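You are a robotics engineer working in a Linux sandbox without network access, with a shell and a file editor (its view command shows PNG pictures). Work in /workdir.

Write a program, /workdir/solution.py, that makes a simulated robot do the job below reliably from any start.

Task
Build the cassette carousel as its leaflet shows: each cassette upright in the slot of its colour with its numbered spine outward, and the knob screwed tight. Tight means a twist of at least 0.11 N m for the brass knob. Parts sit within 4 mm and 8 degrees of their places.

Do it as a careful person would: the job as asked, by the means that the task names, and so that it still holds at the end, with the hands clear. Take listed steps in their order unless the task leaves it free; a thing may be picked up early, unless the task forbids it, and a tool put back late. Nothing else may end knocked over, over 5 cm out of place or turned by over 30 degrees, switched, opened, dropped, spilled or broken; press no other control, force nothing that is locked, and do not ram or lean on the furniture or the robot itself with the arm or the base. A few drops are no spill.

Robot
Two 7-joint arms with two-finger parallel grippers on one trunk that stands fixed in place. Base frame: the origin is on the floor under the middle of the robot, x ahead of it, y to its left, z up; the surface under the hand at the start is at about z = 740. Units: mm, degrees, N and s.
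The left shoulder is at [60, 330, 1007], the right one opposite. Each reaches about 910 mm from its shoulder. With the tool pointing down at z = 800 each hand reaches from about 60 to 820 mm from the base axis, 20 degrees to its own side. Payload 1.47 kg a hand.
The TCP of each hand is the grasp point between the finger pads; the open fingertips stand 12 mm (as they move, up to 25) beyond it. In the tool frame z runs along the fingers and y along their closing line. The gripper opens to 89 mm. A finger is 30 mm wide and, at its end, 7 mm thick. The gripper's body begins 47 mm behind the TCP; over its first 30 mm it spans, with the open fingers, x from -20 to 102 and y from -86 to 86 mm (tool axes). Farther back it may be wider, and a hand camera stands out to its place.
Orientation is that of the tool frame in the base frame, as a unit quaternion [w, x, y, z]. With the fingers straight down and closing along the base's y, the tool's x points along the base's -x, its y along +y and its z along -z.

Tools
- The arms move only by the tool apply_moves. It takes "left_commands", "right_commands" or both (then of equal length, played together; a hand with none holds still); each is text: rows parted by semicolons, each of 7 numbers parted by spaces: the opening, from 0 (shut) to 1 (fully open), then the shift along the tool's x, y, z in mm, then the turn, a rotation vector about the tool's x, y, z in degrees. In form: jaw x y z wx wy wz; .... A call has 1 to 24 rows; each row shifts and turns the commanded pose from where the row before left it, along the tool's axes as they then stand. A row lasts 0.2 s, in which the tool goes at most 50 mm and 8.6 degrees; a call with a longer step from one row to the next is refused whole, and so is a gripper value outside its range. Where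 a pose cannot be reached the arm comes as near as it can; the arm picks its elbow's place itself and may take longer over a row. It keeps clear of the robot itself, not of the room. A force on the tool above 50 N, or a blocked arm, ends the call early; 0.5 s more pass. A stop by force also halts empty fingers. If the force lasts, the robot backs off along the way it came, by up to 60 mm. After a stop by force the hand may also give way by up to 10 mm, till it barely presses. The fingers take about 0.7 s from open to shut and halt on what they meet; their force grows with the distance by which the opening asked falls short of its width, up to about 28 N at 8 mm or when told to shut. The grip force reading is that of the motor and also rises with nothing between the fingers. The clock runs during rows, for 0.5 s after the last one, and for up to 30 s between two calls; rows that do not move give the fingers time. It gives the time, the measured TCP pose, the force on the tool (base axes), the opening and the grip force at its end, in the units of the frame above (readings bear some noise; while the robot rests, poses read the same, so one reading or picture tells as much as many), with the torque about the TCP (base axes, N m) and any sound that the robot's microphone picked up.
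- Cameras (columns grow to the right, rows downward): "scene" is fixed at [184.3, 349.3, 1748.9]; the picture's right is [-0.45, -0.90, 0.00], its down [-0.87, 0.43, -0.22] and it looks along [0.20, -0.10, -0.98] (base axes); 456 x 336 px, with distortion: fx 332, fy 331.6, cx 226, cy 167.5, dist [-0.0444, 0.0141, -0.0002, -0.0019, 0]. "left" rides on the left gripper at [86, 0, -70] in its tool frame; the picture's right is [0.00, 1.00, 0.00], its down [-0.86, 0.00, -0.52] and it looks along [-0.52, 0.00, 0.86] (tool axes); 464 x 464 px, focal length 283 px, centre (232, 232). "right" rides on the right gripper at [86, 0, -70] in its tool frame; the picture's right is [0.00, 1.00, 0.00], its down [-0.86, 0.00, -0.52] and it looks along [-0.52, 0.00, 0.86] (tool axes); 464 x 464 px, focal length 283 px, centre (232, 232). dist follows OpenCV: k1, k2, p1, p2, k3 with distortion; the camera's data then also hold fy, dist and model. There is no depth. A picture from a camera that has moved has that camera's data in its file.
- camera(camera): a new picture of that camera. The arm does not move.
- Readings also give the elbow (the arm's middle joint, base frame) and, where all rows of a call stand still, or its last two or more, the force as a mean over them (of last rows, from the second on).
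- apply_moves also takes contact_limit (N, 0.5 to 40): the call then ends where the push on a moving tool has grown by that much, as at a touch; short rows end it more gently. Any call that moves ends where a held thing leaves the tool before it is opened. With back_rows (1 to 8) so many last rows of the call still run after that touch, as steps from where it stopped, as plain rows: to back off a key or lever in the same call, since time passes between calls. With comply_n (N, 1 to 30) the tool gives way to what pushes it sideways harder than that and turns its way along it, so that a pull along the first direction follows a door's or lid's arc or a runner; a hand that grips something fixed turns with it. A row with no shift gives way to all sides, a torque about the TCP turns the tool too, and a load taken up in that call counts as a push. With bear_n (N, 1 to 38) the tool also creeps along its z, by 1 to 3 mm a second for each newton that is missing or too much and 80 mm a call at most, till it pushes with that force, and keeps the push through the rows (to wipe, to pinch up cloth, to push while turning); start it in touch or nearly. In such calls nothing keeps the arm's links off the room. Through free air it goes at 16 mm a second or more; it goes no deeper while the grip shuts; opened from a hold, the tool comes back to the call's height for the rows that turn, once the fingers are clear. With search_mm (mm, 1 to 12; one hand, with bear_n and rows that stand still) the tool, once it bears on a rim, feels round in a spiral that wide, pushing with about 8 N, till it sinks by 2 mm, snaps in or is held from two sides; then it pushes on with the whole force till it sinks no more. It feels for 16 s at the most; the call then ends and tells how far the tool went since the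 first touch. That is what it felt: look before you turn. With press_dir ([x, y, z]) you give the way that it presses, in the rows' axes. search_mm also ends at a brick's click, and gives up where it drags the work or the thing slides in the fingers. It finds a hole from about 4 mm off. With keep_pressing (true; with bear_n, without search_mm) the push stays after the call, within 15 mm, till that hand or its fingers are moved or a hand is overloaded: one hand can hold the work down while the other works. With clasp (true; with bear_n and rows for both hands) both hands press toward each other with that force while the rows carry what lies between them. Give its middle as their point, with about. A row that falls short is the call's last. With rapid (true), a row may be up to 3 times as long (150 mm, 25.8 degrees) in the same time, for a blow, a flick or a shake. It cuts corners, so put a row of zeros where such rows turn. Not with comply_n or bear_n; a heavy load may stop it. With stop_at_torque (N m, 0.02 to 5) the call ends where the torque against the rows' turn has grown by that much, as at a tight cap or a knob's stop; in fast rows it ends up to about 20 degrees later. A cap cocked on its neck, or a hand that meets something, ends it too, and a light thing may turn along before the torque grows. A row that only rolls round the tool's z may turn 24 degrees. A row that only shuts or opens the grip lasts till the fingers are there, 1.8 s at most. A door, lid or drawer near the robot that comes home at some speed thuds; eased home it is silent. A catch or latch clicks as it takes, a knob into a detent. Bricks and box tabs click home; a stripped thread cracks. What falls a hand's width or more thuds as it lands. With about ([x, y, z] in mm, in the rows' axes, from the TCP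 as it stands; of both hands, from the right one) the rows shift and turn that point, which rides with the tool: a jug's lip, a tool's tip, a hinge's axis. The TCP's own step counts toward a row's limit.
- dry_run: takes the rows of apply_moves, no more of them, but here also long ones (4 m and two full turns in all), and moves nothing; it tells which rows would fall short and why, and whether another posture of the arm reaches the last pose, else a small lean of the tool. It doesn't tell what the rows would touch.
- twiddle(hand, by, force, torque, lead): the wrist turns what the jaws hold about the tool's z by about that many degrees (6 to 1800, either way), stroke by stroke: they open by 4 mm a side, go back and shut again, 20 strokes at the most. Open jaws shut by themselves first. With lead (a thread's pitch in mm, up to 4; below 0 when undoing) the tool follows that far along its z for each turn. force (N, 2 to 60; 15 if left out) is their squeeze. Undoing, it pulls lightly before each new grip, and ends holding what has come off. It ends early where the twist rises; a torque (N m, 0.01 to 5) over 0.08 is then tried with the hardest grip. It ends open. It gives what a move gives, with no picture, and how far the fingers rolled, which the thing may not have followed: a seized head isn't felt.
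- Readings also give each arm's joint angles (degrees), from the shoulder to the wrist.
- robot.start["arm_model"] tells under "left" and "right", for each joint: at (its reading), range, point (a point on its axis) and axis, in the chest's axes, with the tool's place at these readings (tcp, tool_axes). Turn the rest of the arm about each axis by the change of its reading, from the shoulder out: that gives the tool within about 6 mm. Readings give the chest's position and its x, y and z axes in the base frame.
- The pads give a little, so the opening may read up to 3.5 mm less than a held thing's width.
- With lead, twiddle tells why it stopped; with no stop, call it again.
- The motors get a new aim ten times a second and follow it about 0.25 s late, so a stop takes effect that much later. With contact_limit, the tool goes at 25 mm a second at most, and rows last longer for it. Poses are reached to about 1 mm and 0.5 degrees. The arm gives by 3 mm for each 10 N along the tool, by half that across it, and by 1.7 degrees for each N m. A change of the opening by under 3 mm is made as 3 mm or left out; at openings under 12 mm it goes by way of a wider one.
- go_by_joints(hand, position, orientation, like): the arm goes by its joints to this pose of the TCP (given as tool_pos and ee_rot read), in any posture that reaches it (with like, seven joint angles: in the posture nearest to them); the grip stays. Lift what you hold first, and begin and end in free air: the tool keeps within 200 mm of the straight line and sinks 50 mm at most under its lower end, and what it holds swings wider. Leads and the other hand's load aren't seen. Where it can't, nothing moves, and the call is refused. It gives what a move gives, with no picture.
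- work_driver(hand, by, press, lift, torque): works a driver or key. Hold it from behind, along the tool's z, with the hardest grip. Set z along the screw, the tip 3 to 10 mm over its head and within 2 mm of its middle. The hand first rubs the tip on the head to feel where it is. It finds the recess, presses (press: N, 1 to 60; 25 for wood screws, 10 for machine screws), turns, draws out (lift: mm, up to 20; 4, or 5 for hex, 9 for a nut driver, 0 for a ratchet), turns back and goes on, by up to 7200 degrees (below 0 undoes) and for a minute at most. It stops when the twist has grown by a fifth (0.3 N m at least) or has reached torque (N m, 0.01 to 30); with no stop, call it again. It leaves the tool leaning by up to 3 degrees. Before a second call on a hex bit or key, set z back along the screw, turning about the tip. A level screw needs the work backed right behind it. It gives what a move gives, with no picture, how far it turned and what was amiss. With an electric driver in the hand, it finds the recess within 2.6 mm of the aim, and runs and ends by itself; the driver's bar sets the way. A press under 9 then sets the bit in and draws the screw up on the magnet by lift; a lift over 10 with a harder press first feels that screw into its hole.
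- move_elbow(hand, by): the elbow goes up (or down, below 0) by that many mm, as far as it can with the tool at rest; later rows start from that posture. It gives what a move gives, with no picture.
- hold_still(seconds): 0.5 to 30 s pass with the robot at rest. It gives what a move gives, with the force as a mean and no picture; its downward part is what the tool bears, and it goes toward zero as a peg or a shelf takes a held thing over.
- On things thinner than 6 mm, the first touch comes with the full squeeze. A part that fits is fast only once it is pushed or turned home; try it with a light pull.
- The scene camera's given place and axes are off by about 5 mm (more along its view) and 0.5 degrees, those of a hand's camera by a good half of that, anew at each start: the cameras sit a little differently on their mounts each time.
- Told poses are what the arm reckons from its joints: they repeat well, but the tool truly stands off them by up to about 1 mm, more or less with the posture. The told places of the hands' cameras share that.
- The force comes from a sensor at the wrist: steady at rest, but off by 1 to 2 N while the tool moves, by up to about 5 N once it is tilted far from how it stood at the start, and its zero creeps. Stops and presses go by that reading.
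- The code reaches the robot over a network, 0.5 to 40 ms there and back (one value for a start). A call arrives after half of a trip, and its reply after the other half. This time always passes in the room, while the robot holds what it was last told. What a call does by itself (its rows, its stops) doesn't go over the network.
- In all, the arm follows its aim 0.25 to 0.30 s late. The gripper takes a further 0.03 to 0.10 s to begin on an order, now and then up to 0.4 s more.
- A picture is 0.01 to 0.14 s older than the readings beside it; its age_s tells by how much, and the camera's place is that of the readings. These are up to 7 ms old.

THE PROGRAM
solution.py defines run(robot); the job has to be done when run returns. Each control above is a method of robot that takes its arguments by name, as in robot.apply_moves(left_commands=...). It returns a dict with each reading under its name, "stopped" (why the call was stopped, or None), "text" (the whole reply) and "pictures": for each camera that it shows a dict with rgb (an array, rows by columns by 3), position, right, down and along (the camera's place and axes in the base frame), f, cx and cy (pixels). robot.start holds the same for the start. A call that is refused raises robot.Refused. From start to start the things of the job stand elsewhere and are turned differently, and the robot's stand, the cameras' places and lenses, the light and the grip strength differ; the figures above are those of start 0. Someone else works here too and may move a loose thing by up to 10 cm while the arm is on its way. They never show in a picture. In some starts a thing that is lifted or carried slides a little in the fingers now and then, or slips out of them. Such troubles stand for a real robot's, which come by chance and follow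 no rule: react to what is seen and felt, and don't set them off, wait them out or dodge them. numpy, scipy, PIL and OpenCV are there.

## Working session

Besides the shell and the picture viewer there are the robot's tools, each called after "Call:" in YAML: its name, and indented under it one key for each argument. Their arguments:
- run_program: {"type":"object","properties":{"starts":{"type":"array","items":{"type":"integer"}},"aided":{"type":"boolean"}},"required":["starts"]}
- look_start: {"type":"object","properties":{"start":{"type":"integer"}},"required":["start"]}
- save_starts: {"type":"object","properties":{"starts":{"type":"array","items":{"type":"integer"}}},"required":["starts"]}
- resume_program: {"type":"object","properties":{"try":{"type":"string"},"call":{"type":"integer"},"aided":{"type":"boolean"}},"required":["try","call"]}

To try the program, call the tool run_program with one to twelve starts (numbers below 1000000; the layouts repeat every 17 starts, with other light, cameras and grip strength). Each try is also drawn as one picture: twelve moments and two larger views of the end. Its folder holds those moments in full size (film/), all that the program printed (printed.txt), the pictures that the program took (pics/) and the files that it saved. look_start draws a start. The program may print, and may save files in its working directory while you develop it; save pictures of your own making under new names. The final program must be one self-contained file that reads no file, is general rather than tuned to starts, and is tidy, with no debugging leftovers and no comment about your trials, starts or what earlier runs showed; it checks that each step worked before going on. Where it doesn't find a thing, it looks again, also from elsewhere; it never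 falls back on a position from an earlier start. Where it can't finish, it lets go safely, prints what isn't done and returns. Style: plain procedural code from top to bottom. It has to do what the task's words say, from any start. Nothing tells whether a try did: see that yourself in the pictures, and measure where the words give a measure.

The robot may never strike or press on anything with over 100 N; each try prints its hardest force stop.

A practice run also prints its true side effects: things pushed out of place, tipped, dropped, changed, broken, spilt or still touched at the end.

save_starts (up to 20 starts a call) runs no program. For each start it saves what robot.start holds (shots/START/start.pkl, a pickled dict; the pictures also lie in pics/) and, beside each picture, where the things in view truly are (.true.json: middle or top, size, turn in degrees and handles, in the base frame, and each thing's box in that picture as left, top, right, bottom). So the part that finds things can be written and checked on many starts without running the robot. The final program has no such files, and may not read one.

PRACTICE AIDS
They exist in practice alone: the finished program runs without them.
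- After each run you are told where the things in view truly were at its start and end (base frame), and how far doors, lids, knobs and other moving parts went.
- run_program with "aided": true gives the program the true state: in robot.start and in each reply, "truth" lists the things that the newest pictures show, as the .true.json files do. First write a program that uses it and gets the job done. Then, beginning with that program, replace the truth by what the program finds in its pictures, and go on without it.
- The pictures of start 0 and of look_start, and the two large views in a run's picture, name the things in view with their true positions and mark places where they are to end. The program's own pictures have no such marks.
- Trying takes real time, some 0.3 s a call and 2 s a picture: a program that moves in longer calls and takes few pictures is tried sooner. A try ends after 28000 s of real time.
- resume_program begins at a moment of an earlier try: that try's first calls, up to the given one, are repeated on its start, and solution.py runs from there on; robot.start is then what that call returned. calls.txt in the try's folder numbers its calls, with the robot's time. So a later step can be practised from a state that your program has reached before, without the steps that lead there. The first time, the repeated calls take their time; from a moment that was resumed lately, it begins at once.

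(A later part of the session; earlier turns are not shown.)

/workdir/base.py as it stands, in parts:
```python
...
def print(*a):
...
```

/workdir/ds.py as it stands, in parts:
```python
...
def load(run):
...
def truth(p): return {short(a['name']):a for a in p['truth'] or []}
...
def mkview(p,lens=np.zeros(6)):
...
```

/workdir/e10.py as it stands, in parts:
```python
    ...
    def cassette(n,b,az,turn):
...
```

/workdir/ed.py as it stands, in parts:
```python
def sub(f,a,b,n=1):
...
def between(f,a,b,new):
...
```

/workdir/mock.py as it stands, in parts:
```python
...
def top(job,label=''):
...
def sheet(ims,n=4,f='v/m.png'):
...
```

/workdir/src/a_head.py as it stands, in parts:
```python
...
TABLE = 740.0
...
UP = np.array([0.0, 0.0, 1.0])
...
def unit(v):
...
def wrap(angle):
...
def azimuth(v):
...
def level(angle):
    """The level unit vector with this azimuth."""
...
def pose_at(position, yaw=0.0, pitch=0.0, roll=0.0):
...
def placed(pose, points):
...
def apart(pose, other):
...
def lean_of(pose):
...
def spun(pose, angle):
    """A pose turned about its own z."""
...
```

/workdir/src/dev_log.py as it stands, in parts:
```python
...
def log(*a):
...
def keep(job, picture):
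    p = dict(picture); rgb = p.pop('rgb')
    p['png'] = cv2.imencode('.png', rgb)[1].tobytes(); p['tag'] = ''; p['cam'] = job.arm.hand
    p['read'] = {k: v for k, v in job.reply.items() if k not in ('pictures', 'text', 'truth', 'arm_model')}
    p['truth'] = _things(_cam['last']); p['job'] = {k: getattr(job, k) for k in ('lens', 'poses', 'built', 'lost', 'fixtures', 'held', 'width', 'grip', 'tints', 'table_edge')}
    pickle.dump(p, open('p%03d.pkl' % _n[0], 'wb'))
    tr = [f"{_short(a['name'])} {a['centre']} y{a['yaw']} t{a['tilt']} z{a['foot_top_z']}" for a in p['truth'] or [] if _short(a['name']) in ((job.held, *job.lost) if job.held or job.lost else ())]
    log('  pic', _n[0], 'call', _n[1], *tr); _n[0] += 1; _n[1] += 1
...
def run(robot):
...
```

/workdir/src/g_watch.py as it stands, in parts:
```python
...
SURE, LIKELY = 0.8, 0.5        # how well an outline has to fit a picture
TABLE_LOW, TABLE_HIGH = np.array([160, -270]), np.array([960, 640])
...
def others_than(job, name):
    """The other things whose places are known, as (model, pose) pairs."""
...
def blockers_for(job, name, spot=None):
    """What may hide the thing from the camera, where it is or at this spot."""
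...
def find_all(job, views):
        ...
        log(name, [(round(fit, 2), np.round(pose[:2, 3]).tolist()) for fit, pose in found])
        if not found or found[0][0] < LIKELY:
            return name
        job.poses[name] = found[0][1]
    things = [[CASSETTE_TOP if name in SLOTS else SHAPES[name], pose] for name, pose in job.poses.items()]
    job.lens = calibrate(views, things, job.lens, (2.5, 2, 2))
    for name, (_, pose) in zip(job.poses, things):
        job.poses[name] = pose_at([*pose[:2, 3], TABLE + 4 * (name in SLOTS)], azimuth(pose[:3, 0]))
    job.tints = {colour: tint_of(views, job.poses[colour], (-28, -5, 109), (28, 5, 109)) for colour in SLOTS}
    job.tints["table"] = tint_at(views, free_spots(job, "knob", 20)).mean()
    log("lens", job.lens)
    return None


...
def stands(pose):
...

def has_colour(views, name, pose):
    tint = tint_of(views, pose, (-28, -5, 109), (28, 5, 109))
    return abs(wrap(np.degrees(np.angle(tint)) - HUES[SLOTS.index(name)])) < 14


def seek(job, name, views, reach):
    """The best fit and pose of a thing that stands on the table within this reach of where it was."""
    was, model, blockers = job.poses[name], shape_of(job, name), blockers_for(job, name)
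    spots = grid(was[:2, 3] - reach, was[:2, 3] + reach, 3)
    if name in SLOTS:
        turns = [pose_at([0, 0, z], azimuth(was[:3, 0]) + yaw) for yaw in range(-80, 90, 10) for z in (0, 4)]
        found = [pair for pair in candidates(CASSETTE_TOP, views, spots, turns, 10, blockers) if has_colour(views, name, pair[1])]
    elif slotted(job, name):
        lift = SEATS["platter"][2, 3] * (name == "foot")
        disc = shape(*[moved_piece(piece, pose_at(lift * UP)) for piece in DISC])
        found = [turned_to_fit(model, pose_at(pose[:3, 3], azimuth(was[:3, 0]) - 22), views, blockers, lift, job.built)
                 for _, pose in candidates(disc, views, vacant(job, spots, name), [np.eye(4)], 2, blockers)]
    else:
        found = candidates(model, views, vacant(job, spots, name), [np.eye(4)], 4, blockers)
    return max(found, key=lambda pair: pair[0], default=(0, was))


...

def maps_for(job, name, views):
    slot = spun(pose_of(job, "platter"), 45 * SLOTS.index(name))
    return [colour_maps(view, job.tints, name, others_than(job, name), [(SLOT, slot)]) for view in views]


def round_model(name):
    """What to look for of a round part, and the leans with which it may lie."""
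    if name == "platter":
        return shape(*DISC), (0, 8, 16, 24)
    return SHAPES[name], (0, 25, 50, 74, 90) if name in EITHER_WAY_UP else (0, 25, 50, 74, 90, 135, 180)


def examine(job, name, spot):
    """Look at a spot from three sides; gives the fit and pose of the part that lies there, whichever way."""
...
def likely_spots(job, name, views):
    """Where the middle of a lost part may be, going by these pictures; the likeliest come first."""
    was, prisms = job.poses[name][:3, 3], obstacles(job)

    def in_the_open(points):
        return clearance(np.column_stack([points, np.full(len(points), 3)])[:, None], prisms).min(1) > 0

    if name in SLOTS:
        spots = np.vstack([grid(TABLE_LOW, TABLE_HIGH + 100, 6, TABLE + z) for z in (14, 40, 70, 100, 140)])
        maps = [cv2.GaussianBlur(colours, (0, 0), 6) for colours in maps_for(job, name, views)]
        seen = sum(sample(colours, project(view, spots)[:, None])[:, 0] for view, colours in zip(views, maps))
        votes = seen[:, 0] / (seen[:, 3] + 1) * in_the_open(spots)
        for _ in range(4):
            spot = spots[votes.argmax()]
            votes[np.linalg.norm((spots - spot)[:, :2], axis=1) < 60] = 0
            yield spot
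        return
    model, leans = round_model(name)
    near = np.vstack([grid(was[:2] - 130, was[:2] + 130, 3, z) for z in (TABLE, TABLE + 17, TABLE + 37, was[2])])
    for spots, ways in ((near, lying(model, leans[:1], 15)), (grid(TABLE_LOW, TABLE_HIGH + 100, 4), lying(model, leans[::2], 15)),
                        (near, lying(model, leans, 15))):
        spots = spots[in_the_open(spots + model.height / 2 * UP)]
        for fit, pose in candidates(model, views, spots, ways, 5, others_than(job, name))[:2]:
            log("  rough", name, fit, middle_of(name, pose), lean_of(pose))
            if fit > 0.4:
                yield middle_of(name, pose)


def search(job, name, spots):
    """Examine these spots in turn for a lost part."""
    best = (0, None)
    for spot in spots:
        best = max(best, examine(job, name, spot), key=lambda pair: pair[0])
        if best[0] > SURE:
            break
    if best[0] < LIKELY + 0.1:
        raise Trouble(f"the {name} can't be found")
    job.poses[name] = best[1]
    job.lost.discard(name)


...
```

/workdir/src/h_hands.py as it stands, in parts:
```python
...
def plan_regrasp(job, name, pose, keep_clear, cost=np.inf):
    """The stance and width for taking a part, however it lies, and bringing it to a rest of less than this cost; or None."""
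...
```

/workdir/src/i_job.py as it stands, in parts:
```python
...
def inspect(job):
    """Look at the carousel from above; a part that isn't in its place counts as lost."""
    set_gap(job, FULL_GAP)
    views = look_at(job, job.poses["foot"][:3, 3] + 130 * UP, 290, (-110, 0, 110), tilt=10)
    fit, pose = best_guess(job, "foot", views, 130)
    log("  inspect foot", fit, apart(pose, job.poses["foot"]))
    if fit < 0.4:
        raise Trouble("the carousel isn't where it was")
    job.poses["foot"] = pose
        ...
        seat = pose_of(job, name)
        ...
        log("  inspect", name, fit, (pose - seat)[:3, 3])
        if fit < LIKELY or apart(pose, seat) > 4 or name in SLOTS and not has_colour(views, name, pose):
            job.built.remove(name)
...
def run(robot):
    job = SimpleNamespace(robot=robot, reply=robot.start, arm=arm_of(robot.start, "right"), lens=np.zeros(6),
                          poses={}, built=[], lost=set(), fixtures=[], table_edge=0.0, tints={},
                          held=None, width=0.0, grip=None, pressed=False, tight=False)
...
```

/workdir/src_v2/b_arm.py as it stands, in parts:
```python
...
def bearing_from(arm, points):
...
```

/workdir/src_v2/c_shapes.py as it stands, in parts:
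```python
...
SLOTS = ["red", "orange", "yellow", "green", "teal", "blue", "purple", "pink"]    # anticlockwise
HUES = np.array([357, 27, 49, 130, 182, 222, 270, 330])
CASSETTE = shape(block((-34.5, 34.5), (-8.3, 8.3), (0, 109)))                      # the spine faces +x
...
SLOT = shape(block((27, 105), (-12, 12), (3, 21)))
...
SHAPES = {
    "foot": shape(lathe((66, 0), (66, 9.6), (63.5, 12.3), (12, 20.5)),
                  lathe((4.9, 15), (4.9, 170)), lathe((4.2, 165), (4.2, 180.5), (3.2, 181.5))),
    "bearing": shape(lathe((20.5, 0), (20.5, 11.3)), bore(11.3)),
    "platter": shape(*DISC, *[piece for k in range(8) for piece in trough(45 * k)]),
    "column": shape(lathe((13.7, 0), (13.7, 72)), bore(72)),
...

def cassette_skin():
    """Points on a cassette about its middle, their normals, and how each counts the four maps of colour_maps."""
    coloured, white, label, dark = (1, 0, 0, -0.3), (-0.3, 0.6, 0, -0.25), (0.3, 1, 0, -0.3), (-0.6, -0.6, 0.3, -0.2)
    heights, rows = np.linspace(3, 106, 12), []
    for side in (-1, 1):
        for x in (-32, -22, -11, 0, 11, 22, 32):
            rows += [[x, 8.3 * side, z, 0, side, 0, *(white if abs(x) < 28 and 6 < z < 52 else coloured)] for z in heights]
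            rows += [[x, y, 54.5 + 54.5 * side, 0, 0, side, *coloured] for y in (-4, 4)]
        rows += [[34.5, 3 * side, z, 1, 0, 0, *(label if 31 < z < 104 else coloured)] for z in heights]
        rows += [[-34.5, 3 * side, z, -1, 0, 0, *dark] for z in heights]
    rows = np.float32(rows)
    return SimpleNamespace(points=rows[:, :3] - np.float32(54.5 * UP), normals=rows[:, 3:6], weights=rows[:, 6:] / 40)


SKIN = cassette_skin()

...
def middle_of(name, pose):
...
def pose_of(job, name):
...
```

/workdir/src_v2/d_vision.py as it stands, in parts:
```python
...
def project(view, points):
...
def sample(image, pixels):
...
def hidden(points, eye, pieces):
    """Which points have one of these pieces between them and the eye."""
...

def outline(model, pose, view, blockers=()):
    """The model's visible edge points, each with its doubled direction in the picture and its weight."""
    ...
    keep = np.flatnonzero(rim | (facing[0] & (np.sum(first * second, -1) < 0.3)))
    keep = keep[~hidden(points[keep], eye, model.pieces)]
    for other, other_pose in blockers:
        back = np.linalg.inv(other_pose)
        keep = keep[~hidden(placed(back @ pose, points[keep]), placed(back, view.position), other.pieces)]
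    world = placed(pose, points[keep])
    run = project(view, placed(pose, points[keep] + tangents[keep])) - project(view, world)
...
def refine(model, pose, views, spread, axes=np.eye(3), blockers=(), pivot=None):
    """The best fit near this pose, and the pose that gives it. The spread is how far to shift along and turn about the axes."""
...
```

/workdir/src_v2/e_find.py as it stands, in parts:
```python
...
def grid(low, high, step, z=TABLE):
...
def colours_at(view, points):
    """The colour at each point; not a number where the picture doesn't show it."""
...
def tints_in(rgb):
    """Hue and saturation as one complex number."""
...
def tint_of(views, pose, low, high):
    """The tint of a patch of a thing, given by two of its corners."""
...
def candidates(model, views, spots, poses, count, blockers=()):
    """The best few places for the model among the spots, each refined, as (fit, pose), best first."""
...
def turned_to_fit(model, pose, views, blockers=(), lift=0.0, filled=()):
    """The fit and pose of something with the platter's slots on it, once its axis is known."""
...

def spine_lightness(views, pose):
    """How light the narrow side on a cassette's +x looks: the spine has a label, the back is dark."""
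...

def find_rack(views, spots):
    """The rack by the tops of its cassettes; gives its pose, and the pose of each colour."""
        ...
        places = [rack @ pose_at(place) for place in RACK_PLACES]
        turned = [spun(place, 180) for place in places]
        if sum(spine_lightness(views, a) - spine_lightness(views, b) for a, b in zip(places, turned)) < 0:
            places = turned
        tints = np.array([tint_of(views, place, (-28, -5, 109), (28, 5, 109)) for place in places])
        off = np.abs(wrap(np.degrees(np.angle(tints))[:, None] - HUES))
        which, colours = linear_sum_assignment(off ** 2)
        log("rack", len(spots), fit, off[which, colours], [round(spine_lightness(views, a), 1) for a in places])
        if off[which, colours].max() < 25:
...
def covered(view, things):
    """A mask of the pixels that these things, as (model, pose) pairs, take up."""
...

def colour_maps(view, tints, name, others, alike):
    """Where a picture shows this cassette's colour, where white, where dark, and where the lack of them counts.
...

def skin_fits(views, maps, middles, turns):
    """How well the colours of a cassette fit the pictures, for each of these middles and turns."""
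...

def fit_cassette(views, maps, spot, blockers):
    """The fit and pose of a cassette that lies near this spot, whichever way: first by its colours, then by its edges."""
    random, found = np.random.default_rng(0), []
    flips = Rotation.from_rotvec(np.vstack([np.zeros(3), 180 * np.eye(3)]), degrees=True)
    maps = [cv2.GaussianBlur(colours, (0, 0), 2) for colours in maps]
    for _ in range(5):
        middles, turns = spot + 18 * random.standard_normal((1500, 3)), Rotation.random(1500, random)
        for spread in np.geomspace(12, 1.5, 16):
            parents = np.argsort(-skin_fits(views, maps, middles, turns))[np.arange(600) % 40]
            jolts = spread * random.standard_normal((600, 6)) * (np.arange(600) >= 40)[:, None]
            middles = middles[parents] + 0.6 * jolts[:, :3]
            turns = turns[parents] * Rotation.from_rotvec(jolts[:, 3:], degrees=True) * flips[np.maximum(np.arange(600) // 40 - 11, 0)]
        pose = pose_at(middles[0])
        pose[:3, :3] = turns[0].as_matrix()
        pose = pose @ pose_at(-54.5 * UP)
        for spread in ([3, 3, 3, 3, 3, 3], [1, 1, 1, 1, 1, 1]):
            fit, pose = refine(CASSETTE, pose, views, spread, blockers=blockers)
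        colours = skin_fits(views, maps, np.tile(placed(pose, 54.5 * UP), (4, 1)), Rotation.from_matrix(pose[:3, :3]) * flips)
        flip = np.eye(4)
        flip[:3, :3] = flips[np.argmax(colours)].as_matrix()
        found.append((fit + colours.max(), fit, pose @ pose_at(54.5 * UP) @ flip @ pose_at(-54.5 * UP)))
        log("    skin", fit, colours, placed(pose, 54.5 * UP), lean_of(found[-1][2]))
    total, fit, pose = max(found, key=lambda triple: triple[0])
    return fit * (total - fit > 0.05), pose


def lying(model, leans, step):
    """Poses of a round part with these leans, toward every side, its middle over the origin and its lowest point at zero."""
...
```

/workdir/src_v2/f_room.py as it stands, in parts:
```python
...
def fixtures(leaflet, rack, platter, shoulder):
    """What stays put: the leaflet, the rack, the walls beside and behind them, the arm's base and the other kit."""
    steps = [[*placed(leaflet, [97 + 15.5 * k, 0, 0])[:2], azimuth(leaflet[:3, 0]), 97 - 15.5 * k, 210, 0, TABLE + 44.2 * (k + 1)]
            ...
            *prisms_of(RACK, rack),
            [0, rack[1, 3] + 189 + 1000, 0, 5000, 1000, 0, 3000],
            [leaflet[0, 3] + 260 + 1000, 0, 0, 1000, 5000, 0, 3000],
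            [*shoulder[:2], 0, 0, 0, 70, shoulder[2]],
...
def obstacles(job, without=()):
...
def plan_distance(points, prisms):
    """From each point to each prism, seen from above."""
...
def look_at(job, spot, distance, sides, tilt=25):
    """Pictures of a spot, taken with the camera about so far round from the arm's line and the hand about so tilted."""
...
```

View /workdir/v/m2.png

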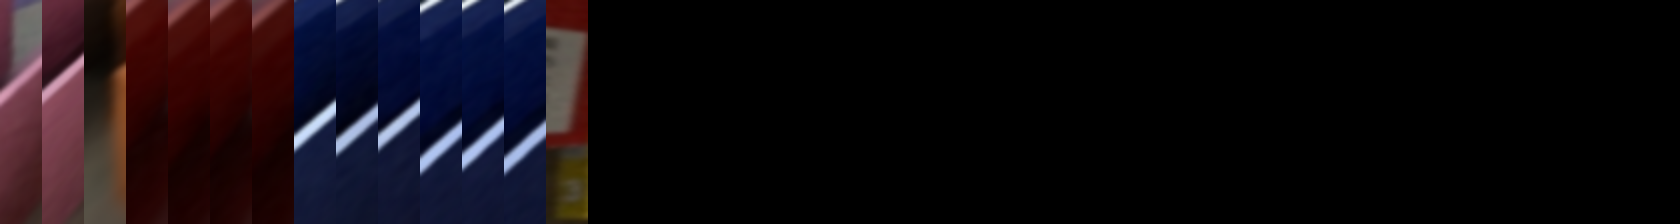

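```bash
cd /workdir && python3 - <<'E'
from ed import *
between('c_shapes.py','def cassette_skin','SKIN = cassette_skin','''def cassette_skin():
    """Points on a cassette about its middle, their normals, and how each counts the three maps of colour_maps."""
    coloured, white, rows = (1, 0, -0.3), (-0.3, 0.6, -0.25), []
    for side in (-1, 1):
        for x in (-32, -22, -11, 0, 11, 22, 32):
            rows += [[x, 8.3 * side, z, 0, side, 0, *(white if abs(x) < 28 and 6 < z < 52 else coloured)] for z in np.linspace(3, 106, 12)]
            rows += [[x, y, 54.5 + 54.5 * side, 0, 0, side, *coloured] for y in (-4, 4)]
    rows = np.float32(rows)
    return SimpleNamespace(points=rows[:, :3] - np.float32(54.5 * UP), normals=rows[:, 3:6], weights=rows[:, 6:] / 40)


''')
between('e_find.py','def colour_maps','def skin_fits','''def likeness(tints, colour, table):
    """How well tints agree with a cassette's colour, which gloss makes paler and light from the table warmer."""
    hue = np.exp(1j * np.radians(HUES[SLOTS.index(colour)]))
    palest = abs(table) + 0.2 if abs(np.angle(table / hue, deg=True)) < 28 else 0.25
    along = np.array([tints, tints - 0.4 * table]) / hue
    return np.exp(-np.abs(along - np.clip(along.real, palest, 0.9)).min(0) / 0.05)


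def colour_maps(view, name, table, others, alike):
    """Where a picture shows this cassette's colour, where white, and where the lack of them counts.

    Other things may hide the cassette. Alike holds, for each colour, the things
    that have it, or None if one of them may be anywhere.
    """
    tints, light = tints_in(view.rgb), view.rgb.max(-1) / np.median(view.rgb.max(-1))
    own, grey, wood = likeness(tints, name, table), *(np.exp(-np.abs(tints - share * table) / 0.05) for share in (0.3, 1))
    rivals = sum(likeness(tints, colour, table) * (1 if things is None else 3 * covered(view, things)) for colour, things in alike.items())
    whole = own + grey + wood + rivals + 0.03
    maps = np.dstack([own / whole, grey / whole * np.clip(3 * light - 1.8, 0, 1), 1 - 0.5 * covered(view, others)])
    return np.float32(maps * view.sharp[..., 2:])


''')
between('e_find.py','def fit_cassette','def lying','''def fit_cassette(views, maps, spot, blockers):
    """The fit and pose of a cassette that lies near this spot, whichever way: first by its colours, then by its edges."""
    random, found = np.random.default_rng(0), []
    flips = Rotation.from_euler("x", [[0], [180]], degrees=True)
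    maps = [cv2.GaussianBlur(colours, (0, 0), 2) for colours in maps]
    for _ in range(6):
        middles, turns = spot + 18 * random.standard_normal((1500, 3)), Rotation.random(1500, random)
        for spread in np.geomspace(12, 1.5, 16):
            parents = np.argsort(-skin_fits(views, maps, middles, turns))[np.arange(600) % 40]
            jolts = spread * random.standard_normal((600, 6)) * (np.arange(600) >= 40)[:, None]
            middles = middles[parents] + 0.6 * jolts[:, :3]
            turns = turns[parents] * Rotation.from_rotvec(jolts[:, 3:], degrees=True) * flips[np.arange(600) // 520]
        pose = pose_at(middles[0])
        pose[:3, :3] = turns[0].as_matrix()
        pose = pose @ pose_at(-54.5 * UP)
        for spread in ([3, 3, 3, 3, 3, 3], [1, 1, 1, 1, 1, 1]):
            fit, pose = refine(CASSETTE, pose, views, spread, blockers=blockers)
        colours = skin_fits(views, maps, np.tile(placed(pose, 54.5 * UP), (2, 1)), Rotation.from_matrix(pose[:3, :3]) * flips)
        found.append((fit + colours.max(), fit, pose @ pose_at(109 * UP, roll=180) if np.argmax(colours) else pose))
        log("    skin", fit, colours, placed(pose, 54.5 * UP), lean_of(found[-1][2]))
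    total, fit, pose = max(found, key=lambda triple: triple[0])
    return fit * (total - fit > 0), pose


''')
between('e_find.py','def spine_lightness','def find_rack','''def lettering(views, pose, blockers):
    """How much lettering each good picture of a cassette's narrow side on +x shows: over 1 on the spine, under 0.5 on the back."""
    strip = placed(pose, [[34.5, y, z] for z in range(63, 103, 3) for y in range(-2, 3)])
    amounts = []
    for view in views:
        light = np.log(colours_at(view, strip).max(-1) + 6).reshape(-1, 5).mean(1)
        if unit(view.position - strip[35]) @ pose[:3, 0] > 0.3 and np.isfinite(light).all() and not behind(strip, view, blockers).any():
            amounts.append(5 * np.abs(np.diff(light, 2)).mean())
    return np.array(amounts)


def spine_ahead(views, pose, blockers):
    """Above zero as far as the pictures show a cassette's spine on its +x, below zero as far as they show its back there."""
    ahead, astern = (np.clip(lettering(views, side, blockers) - 0.6, -0.4, 1).sum() for side in (pose, spun(pose, 180)))
    return ahead - astern


''')
sub('d_vision.py','''def outline(model''','''def behind(points, view, blockers):
    """Which points are hidden from the camera by one of these things, given as (model, pose) pairs."""
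    out = np.zeros(len(points), bool)
    for model, pose in blockers:
        back = np.linalg.inv(pose)
        out[~out] = hidden(placed(back, points[~out]), placed(back, view.position), model.pieces)
    return out


def outline(model''')
sub('d_vision.py','''    keep = keep[~hidden(points[keep], eye, model.pieces)]
    for other, other_pose in blockers:
        back = np.linalg.inv(other_pose)
        keep = keep[~hidden(placed(back @ pose, points[keep]), placed(back, view.position), other.pieces)]
''','''    keep = keep[~behind(placed(pose, points[keep]), view, [(model, pose), *blockers])]
''')
sub('e_find.py','''        turned = [spun(place, 180) for place in places]
        if sum(spine_lightness(views, a) - spine_lightness(views, b) for a, b in zip(places, turned)) < 0:
            places = turned
''','''        spines = sum(spine_ahead(views, place, [(CASSETTE, other) for other in places if other is not place]) for place in places)
        places = [spun(place, 180 * (spines < 0)) for place in places]
''')
sub('e_find.py','[round(spine_lightness(views, a), 1) for a in places])','"spines", spines)')
sub('g_watch.py','''    job.tints = {colour: tint_of(views, job.poses[colour], (-28, -5, 109), (28, 5, 109)) for colour in SLOTS}
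    job.tints["table"] = tint_at''','''    job.table_tint = tint_at''')
sub('i_job.py','tints={}','table_tint=0j')
between('g_watch.py','def maps_for','def round_model','''def maps_for(job, name, views):
    alike = {colour: [(SLOT, spun(pose_of(job, "platter"), 45 * k))] for k, colour in enumerate(SLOTS)}
    for part, colour in (*zip(SLOTS, SLOTS), ("knob", "yellow"), ("knob", "orange"), ("column", "red"), ("crown", "red")):
        if part in job.poses and part not in (name, *job.lost):
            alike[colour].append((SHAPES[part], pose_of(job, part)))
    alike.update(dict.fromkeys(job.lost & set(SLOTS) - {name}))
    return [colour_maps(view, name, job.table_tint, others_than(job, name), alike) for view in views]


''')
sub('g_watch.py','''        spots = np.vstack([grid(TABLE_LOW, TABLE_HIGH + 100, 6, TABLE + z) for z in (14, 40, 70, 100, 140)])
        maps = [cv2.GaussianBlur(colours, (0, 0), 6) for colours in maps_for(job, name, views)]
        seen = sum(sample(colours, project(view, spots)[:, None])[:, 0] for view, colours in zip(views, maps))
        votes = seen[:, 0] / (seen[:, 3] + 1) * in_the_open(spots)
''','''        spots = np.vstack([grid((job.table_edge, TABLE_LOW[1]), TABLE_HIGH + 100, 6, TABLE + z) for z in (14, 40, 70, 100, 140)])
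        maps = [cv2.GaussianBlur(colours, (0, 0), 6) for colours in maps_for(job, name, views)]
        seen = sum(sample(colours, project(view, spots)[:, None])[:, 0] for view, colours in zip(views, maps))
        votes = seen[:, 0] / (seen[:, 2] + 1) * in_the_open(spots)
''')
sub('g_watch.py','''    if name == "platter":
        pose = turned_to_fit(SHAPES[name], pose, views, blockers)[1]
''','''    if name in SLOTS and fit > LIKELY:
        if stands(pose):
            side = azimuth(pose[:3, 0]) - bearing_from(job.arm, spot)
            views += look_at(job, middle_of(name, pose) + 25 * UP, 220, (side, side + 180), tilt=-20)
        log("  spine", lettering(views, pose, blockers), lettering(views, spun(pose, 180), blockers))
        pose = spun(pose, 180 * (spine_ahead(views, pose, blockers) < 0))
    if name == "platter":
        pose = turned_to_fit(SHAPES[name], pose, views, blockers)[1]
''')
between('g_watch.py','def has_colour','def seek','''def could_be(job, name, pose, views):
    """Whether an upright cassette in this pose has about the right colour and isn't one of the others."""
    hue = np.angle(tint_of(views, pose, (-28, -5, 109), (28, 5, 109)), deg=True)
    return abs(wrap(hue - HUES[SLOTS.index(name)])) < 22 and all(apart(pose, other) > 15 for _, other in others_than(job, name))


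''')
sub('g_watch.py','if has_colour(views, name, pair[1])]','if could_be(job, name, pair[1], views)]')
sub('i_job.py',' or name in SLOTS and not has_colour(views, name, pose):',':')
sub('f_room.py','''            [0, rack[1, 3] + 189 + 1000, 0, 5000, 1000, 0, 3000],
''','''            [0, rack[1, 3] + 218 + 1000, 0, 5000, 1000, 0, 3000],
            *[[rack[0, 3] + x, rack[1, 3] + 189 + 1000, 0, 1000, 1000, 0, 3000] for x in (144 + 1000, -280 - 1000)],
''')
sub('f_room.py','"""What stays put: the leaflet, the rack, the walls beside and behind them, the arm\'s base and the other kit."""','"""What stays put: the leaflet, the rack, the window and the walls round them, the arm\'s base and the other kit."""')
sub('dev_log.py',"'tints', ","'table_tint', ")
E
./mk.sh dev_log.py; cat > t15.py <<'E'
from ds import *
import sys,time
OUT=[]; S.log=lambda *a: OUT.append(a)
def mkjob(p,P):
    job=S.SimpleNamespace(**p['job']); j0=[q['job'] for q in P if 'knob' in q['job']['poses']][0]; rack=np.mean([j0['poses'][c][:3,3] for c in S.SLOTS],0)
    job.table_edge=rack[0]-234; job.arm=S.SimpleNamespace(shoulder=np.array([60,330,1007.]))
    if not hasattr(job,'table_tint'): job.table_tint=job.tints['table']
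    if len(job.fixtures)<28:
        F=[f for f in job.fixtures if not (f[3]==5000 and f[1]>1000)]; job.fixtures=F+[[0,rack[1]+1218,0,5000,1000,0,3000],[rack[0]+1144,rack[1]+1189,0,1000,1000,0,3000]]
    return job
if __name__=='__main__':
  for d in sys.argv[1:]:
    P=load('runs/'+d); L=open(f'runs/{d}/log.txt').read().splitlines(); last=-1; pics=[]; done=set()
    for l in L:
        w=l.split()
        if w and w[0]=='pic': pics.append(int(w[1]))
        if l.startswith('  stock foot'):
            k=pics[-6:]; job=mkjob(P[k[0]],P); V=None
            for n in job.lost&set(S.SLOTS):
                tr=[truth(P[i])[n] for i in k if n in truth(P[i])]
                if not tr or (n,*tr[0]['centre']) in done: continue
                done.add((n,*tr[0]['centre'])); V=V or [mkview(P[i],job.lens) for i in k]
                print(d,'rough',n,tr[0]['centre'],[round(np.linalg.norm(s-tr[0]['centre'])) for s in S.likely_spots(job,n,V)])
        if l.startswith('  examined') and w[1] in S.SLOTS:
            n=w[1]; k=pics[-3:]; job=mkjob(P[k[0]],P); V=[mkview(P[i],job.lens) for i in k]; tr=[truth(P[i])[n] for i in k if n in truth(P[i])]
            T=V[0].tool; spot=S.placed(T,S.CAMERA+270*S.SIGHT); b=S.blockers_for(job,n,spot); OUT.clear()
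            if len(sys.argv)>2 and not(tr and np.linalg.norm(spot-tr[0]['centre'])<70) and np.random.rand()<.6: continue
            fit,pose=S.fit_cassette(V,S.maps_for(job,n,V),spot,b); best=max(OUT,key=lambda a:a[1]+a[2].max())
            print('   ',n,'off',tr and round(np.linalg.norm(spot-tr[0]['centre'])),'fit',round(fit,2),best[2].round(2),'hits',sum(a[1]>.9*best[1] for a in OUT),'err',tr and (S.middle_of(n,pose)-tr[0]['centre']).round(),'lean',round(S.lean_of(pose)),'spine',S.lettering(V,pose,b).round(1),S.lettering(V,S.spun(pose,180),b).round(1),flush=True)
E
export OMP_NUM_THREADS=1 OPENBLAS_NUM_THREADS=1; (python3 t15.py 028_start3 > v/a.txt 2>&1 & python3 t15.py 028_start9 > v/b.txt 2>&1; wait); cat v/a.txt v/b.txt
```

```text
028_start3 rough green [543.0, 489.0, 748.0] [36, 97, 416, 722]
    green off 28 fit 1.07 [ 0.6  -0.02] hits 3 err [ 2. -1. -1.] lean 91 spine [] []
028_start3 rough yellow [792.0, 266.0, 774.0] [52, 34, 449, 118]
    yellow off 644 fit 0.29 [0.09 0.06] hits 6 err [-518. -350.    2.] lean 92 spine [] [0.3 0.1 0.7]
    yellow off 321 fit 0.09 [0.02 0.02] hits 1 err [  97. -327.   74.] lean 63 spine [1.1 0.8 0.8] []
    yellow off 643 fit 0.45 [0.06 0.02] hits 1 err [-498. -399.   14.] lean 87 spine [] [0.  0.1 0.1]
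    yellow off 544 fit 0.2 [0.07 0.04] hits 2 err [-478. -232.   30.] lean 71 spine [] [0.3 0.3 0.1]
    yellow off 652 fit 0.3 [0.08 0.06] hits 2 err [-519. -354.    3.] lean 91 spine [0.3 0.1 0.4] []
    yellow off 320 fit 0.12 [0.   0.01] hits 1 err [ 103. -327.   65.] lean 65 spine [0.9 0.8 0.9] []
    yellow off 644 fit 0.5 [0.05 0.02] hits 1 err [-497. -401.   13.] lean 91 spine [] [0.1 0.1 0.2]
    yellow off 712 fit 0.23 [0.1  0.07] hits 5 err [-541. -364.    6.] lean 93 spine [] [0.1 0.4]
028_start3 rough orange [642.0, 248.0, 775.0] [33, 50, 568, 291]
    orange off 134 fit 0.13 [ 0.18 -0.08] hits 4 err [ -9. -57.  12.] lean 67 spine [0.3 1.1] []
    orange off 251 fit 0.66 [ 0.04 -0.02] hits 1 err [-276.  126.   11.] lean 81 spine [0.1 0.5 0.5] []
    orange off 34 fit 1.23 [ 0.55 -0.02] hits 6 err [ 1. -1. -0.] lean 83 spine [2.4] []
    blue off 43 fit 1.14 [0.3  0.16] hits 1 err [ 2. -0.  0.] lean 1 spine [] []
    blue off 80 fit 1.12 [0.26 0.11] hits 4 err [ 1. -2. -0.] lean 1 spine [] [0.2]
    teal off 48 fit 1.11 [0.31 0.14] hits 4 err [2. 1. 0.] lean 2 spine [] [0.1]
    teal off 55 fit 1.07 [0.31 0.16] hits 5 err [ 2.  2. -0.] lean 2 spine [1.] []
    orange off 155 fit 0.87 [ 0.45 -0.07] hits 1 err [ 14. -55.   1.] lean 92 spine [] [0.3]
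    orange off 30 fit 1.28 [0.76 0.09] hits 6 err [ 2. -1. -0.] lean 101 spine [] [0.3]
    teal off 47 fit 1.09 [0.31 0.14] hits 3 err [2. 1. 0.] lean 2 spine [] [0.1]
028_start9 rough green [427.0, 351.0, 748.0] [27, 101, 57, 367]
    green off 31 fit 1.19 [0.76 0.06] hits 6 err [ 1. -0.  0.] lean 90 spine [] [0.3]
    green off 1 fit 1.2 [0.23 0.1 ] hits 6 err [ 0. -0.  0.] lean 0 spine [0.] [1.6]
028_start9 rough yellow [766.0, 301.0, 748.0] [19, 144, 59, 129]
    yellow off 411 fit 0.19 [ 0.03 -0.1 ] hits 1 err [-372. -264.   71.] lean 120 spine [] [0.  0.2]
    yellow off 32 fit 1.34 [0.75 0.09] hits 6 err [ 0. -0.  0.] lean 90 spine [] [2.1]
028_start9 rough orange [434.0, 280.0, 774.0] [39, 216, 564, 560]
    orange off 40 fit 1.11 [ 0.14 -0.  ] hits 1 err [ 0. -1. -0.] lean 90 spine [] [0.1 0.1 0.1]
    orange off 1 fit 1.17 [ 0.15 -0.05] hits 3 err [ 0. -1.  0.] lean 0 spine [0.7] [0.]
028_start9 rough red [761.0, 380.0, 757.0] [31, 218, 58, 56]
    red off 32 fit 1.17 [0.78 0.09] hits 6 err [-0. -0. -1.] lean 90 spine [1.8 1.2] []
    red off 2 fit 1.14 [0.75 0.11] hits 6 err [ 0. -0. -1.] lean 89 spine [0.2] []
    red off 2 fit 1.12 [0.36 0.2 ] hits 6 err [ 0. -1.  1.] lean 0 spine [] [1.5]
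028_start9 rough pink [666.0, 487.0, 748.0] [34, 170, 58, 353]
    pink off 45 fit 1.23 [0.64 0.04] hits 2 err [-0. -1. -1.] lean 91 spine [] []
    pink off 169 fit 0.03 [ 0.17 -0.28] hits 3 err [-30.  31.  60.] lean 104 spine [] [0.4 1.7 0.4]
    pink off 55 fit 1.12 [0.69 0.04] hits 6 err [ 0. -1. -1.] lean 91 spine [] []
```

```bash
cd /workdir && python3 - <<'E'
from ed import *
between('e_find.py','def fit_cassette','def lying','''def guess_by_colour(views, maps, spot, random):
    """A pose near this spot in which a cassette's colours fit the pictures."""
    flips = Rotation.from_euler("x", 180 * (np.arange(600)[:, None] >= 520), degrees=True)
    middles, turns = spot + 18 * random.standard_normal((1500, 3)), Rotation.random(1500, random)
    for spread in np.geomspace(12, 1.5, 16):
        parents = np.argsort(-skin_fits(views, maps, middles, turns))[np.arange(600) % 40]
        jolts = spread * random.standard_normal((600, 6)) * (np.arange(600) >= 40)[:, None]
        middles = middles[parents] + 0.6 * jolts[:, :3]
        turns = turns[parents] * Rotation.from_rotvec(jolts[:, 3:], degrees=True) * flips
    return pose_at(middles[0], *turns[0].as_euler("ZYX", degrees=True)) @ pose_at(-54.5 * UP)


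def fit_cassette(views, maps, spot, blockers):
    """The fit and pose of a cassette that lies near this spot, whichever way; which side is its spine is left open."""
    random, found = np.random.default_rng(0), []
    maps = [cv2.GaussianBlur(colours, (0, 0), 2) for colours in maps]
    rests = [pose_at(z * UP, yaw, pitch, roll) @ pose_at(-54.5 * UP)
             for z, pitch, roll in ((56, 0, 0), (36, 90, 0), (8.3, 0, 90)) for yaw in range(0, 180, 6)]
    guesses = [pose for _, pose in candidates(CASSETTE, views, grid(spot[:2] - 50, spot[:2] + 50, 3), rests, 3, blockers)]
    for pose in guesses + [guess_by_colour(views, maps, spot, random) for _ in range(6)]:
        for spread in ([3, 3, 3, 3, 3, 3], [1, 1, 1, 1, 1, 1]):
            fit, pose = refine(CASSETTE, pose, views, spread, blockers=blockers)
        ends = np.array([pose, pose @ pose_at(109 * UP, roll=180)])
        colours = skin_fits(views, maps, [placed(end, 54.5 * UP) for end in ends], Rotation.from_matrix(ends[:, :3, :3]))
        found.append((fit + colours.max(), fit * (colours.max() > 0.07), ends[np.argmax(colours)]))
        log("    skin", fit, colours, placed(pose, 54.5 * UP), lean_of(found[-1][2]))
    return max(found, key=lambda triple: triple[0])[1:]


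''')
sub('g_watch.py','''        best = max(best, examine(job, name, spot), key=lambda pair: pair[0])
        if best[0] > SURE:
            break
    if best[0] < LIKELY + 0.1:''','''        fit, pose = examine(job, name, spot)
        if fit > LIKELY and np.linalg.norm(middle_of(name, pose) - spot) > 50:
            fit, pose = examine(job, name, middle_of(name, pose))
        best = max(best, (fit, pose), key=lambda pair: pair[0])
        if fit > SURE:
            break
    if best[0] < (0.75 if name in SLOTS else 0.6):''')
E
./mk.sh dev_log.py; export OMP_NUM_THREADS=1 OPENBLAS_NUM_THREADS=1; (python3 t15.py 028_start3 > v/a.txt 2>&1 & python3 t15.py 028_start9 > v/b.txt 2>&1; wait); cat v/a.txt v/b.txt | grep -v rough | cut -c1-75
cat > m3.py <<'E'
import mock,sys,copy,pickle,numpy as np
S=mock.S
states=[]
tk=S.take
def take(job,name):
    if name in S.SLOTS and abs(job.poses[name][2,3]-744)<1: states.append((K,name,{k:copy.deepcopy(v) for k,v in vars(job).items() if k!='robot'}))
    tk(job,name)
S.take=take
for K in range(17): mock.run(K,0)
for _,_,j in states: j['reply']={k:v for k,v in j['reply'].items() if k!='pictures'}
pickle.dump(states,open('states.pkl','wb'))
E
python3 m3.py | cut -c1-60 | grep -v "DONE \[\]"; ls -la states.pkl
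```

```text
    green off 28 fit 1.07 [ 0.6  -0.02] hits 4 err [ 2. -1. -1.] lean 91 sp
    yellow off 644 fit 0.29 [0.09 0.06] hits 9 err [-518. -350.    2.] lean
    yellow off 321 fit 0.0 [-0.29 -0.4 ] hits 1 err [  29. -285.  -27.] lea
    yellow off 643 fit 0.0 [0.06 0.02] hits 4 err [-498. -399.   14.] lean 
    yellow off 544 fit 0.0 [-0.09 -0.09] hits 3 err [-430. -266.    8.] lea
    yellow off 652 fit 0.3 [0.08 0.06] hits 5 err [-519. -354.    3.] lean 
    yellow off 320 fit 0.0 [-0.27 -0.38] hits 2 err [  28. -284.  -27.] lea
    yellow off 644 fit 0.0 [0.05 0.02] hits 4 err [-497. -401.   13.] lean 
    yellow off 712 fit 0.0 [-0.02 -0.04] hits 3 err [-510. -429.   -0.] lea
    orange off 134 fit 0.0 [-0.05 -0.06] hits 1 err [ -38. -123.    3.] lea
    orange off 251 fit 0.0 [ 0.04 -0.02] hits 1 err [-276.  126.   11.] lea
    orange off 34 fit 1.23 [ 0.55 -0.02] hits 7 err [ 1. -1. -0.] lean 83 s
    blue off 43 fit 1.14 [0.3  0.16] hits 2 err [ 2. -0.  0.] lean 1 spine 
    blue off 80 fit 1.12 [0.26 0.11] hits 4 err [ 1. -2. -0.] lean 1 spine 
    teal off 48 fit 1.11 [0.31 0.14] hits 5 err [2. 1. 0.] lean 2 spine [] 
    teal off 55 fit 1.07 [0.31 0.16] hits 6 err [ 2.  2. -0.] lean 2 spine 
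    orange off 155 fit 0.87 [ 0.45 -0.07] hits 1 err [ 14. -55.   1.] lean 
    orange off 30 fit 1.28 [0.76 0.09] hits 6 err [ 2. -1. -0.] lean 101 sp
    teal off 47 fit 1.09 [0.31 0.14] hits 4 err [2. 1. 0.] lean 2 spine [] 
    green off 31 fit 1.19 [0.76 0.06] hits 7 err [ 1. -0.  0.] lean 90 spin
    green off 1 fit 1.2 [0.23 0.1 ] hits 7 err [ 0. -0.  0.] lean 0 spine [
    yellow off 411 fit 0.0 [ 0.03 -0.1 ] hits 4 err [-372. -264.   71.] lea
    yellow off 32 fit 1.34 [0.75 0.09] hits 7 err [ 0. -0.  0.] lean 90 spi
    orange off 40 fit 1.11 [ 0.14 -0.  ] hits 2 err [ 0. -1. -0.] lean 90 s
    orange off 1 fit 1.17 [ 0.15 -0.05] hits 4 err [ 0. -1.  0.] lean 0 spi
    red off 32 fit 1.17 [0.78 0.09] hits 6 err [-0. -0. -1.] lean 90 spine 
    red off 2 fit 1.14 [0.75 0.11] hits 7 err [ 0. -0. -1.] lean 89 spine [
    red off 2 fit 1.12 [0.36 0.2 ] hits 7 err [ 0. -1.  1.] lean 0 spine []
    pink off 45 fit 1.23 [0.64 0.04] hits 3 err [-0. -1. -1.] lean 91 spine
    pink off 169 fit 0.0 [-0.08 -0.08] hits 1 err [-93.  37.  25.] lean 91 
    pink off 55 fit 1.12 [0.69 0.04] hits 7 err [ 0. -1. -1.] lean 91 spine
-rw-r--r-- 1 agent agent 1138591 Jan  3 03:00 states.pkl
```

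```bash
cd /workdir && cat > m4.py <<'E'
import mock,sys,pickle,numpy as np,time
S=mock.S
def drop(job,name,g,kind=None):
    m=S.SHAPES[name]; at=job.poses[name][:3,3]; rackx=job.table_edge+234
    pr=S.obstacles(job,[name]); low=pr[:,6]<760; wall=[f for f in job.fixtures if f[3]==5000 and f[1]>1000][0][1]-1000
    for _ in range(2000):
        d=g.normal(0 if at[0]>rackx else 180,30) if g.random()<.55 else g.uniform(0,360)
        c=at+S.level(d)*abs(g.normal(110,45)); flat=g.random()<.65
        p=S.pose_at([c[0],c[1],0],d+g.normal(0,30)+180*g.integers(2))@S.pose_at([0,0,0],0,90)@S.pose_at([0,0,0],90*flat+180*g.integers(2))@S.pose_at(-54.5*S.UP)
        pts=S.placed(p,m.edges[:,0]); D=S.plan_distance(pts,pr).min(0)
        under=(pr[:,5]>100)&(pr[:,6]<800)|((pr[:,6]>792)&(pr[:,6]<794))
        if (D[~low&~(under&flat)]<0).any() or c[0]<job.table_edge+15 or c[1]>wall-45: continue
        z=max([740,*pr[low&(D<0),6]])
        if z>745 and not flat and g.random()<.8: continue
        if z>745 and (D[under]<0).any(): continue
        return S.pose_at([0,0,z-pts[:,2].min()])@p
def cases(seed,part):
    for i,(k,name,j) in enumerate(pickle.load(open('states.pkl','rb'))):
        if i%2!=part: continue
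        job=S.SimpleNamespace(**j); job.poses[name]=drop(job,name,np.random.default_rng(seed*1000+i)); yield i,k,name,job
if __name__=='__main__':
    seed,part=int(sys.argv[1]),int(sys.argv[2]); out=[]
    for i,k,name,job in cases(seed,part):
        t=time.time(); r='direct' if S.plan_regrasp(job,name,job.poses[name],()) else 'none'
        if r=='none':
            loose={n for n in job.poses if n not in job.built and n!=name}
            if S.plan_regrasp(S.SimpleNamespace(**{**vars(job),'lost':loose}),name,job.poses[name],()): r='blocked'
        out.append((i,k,name,job,r,time.time()-t))
    pickle.dump(out,open(f'v/c{part}.pkl','wb'))
E
cat > m5.py <<'E'
import mock,pickle,collections,sys
S=mock.S
R=sorted(pickle.load(open('v/c0.pkl','rb'))+pickle.load(open('v/c1.pkl','rb')),key=lambda r:r[0])
print(collections.Counter((r[4],'flat' if abs(r[3].poses[r[2]][2,1])>.7 else 'edge') for r in R),max(r[5] for r in R))
import cv2
mock.sheet([cv2.resize(mock.top(r[3],f'{r[0]} L{r[1]} {r[2]}'),None,fx=.7,fy=.7,interpolation=cv2.INTER_AREA) for r in R if r[4]==sys.argv[1]][:24],6,'v/m2.png')
E
export OMP_NUM_THREADS=1 OPENBLAS_NUM_THREADS=1; (python3 m4.py 0 0 & python3 m4.py 0 1; wait); python3 m5.py none
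```

```text
Counter({('direct', 'flat'): 81, ('direct', 'edge'): 41, ('blocked', 'flat'): 6, ('none', 'edge'): 5, ('none', 'flat'): 2, ('blocked', 'edge'): 1}) 8.123321294784546
```

```bash
cd /workdir && cp v/c0.pkl v/c0_0.pkl; cp v/c1.pkl v/c1_0.pkl; export OMP_NUM_THREADS=1 OPENBLAS_NUM_THREADS=1; for s in 1 2; do (python3 m4.py $s 0 & python3 m4.py $s 1; wait); cp v/c0.pkl v/c0_$s.pkl; cp v/c1.pkl v/c1_$s.pkl; done; sed -i "s|R=sorted(.*|import glob; R=[r for f in sorted(glob.glob('v/c[01]_*.pkl')) for r in pickle.load(open(f,'rb'))]|" m5.py; python3 m5.py none
```

```text
Counter({('direct', 'flat'): 229, ('direct', 'edge'): 133, ('blocked', 'flat'): 21, ('none', 'flat'): 14, ('none', 'edge'): 9, ('blocked', 'edge'): 2}) 19.36492419242859
```

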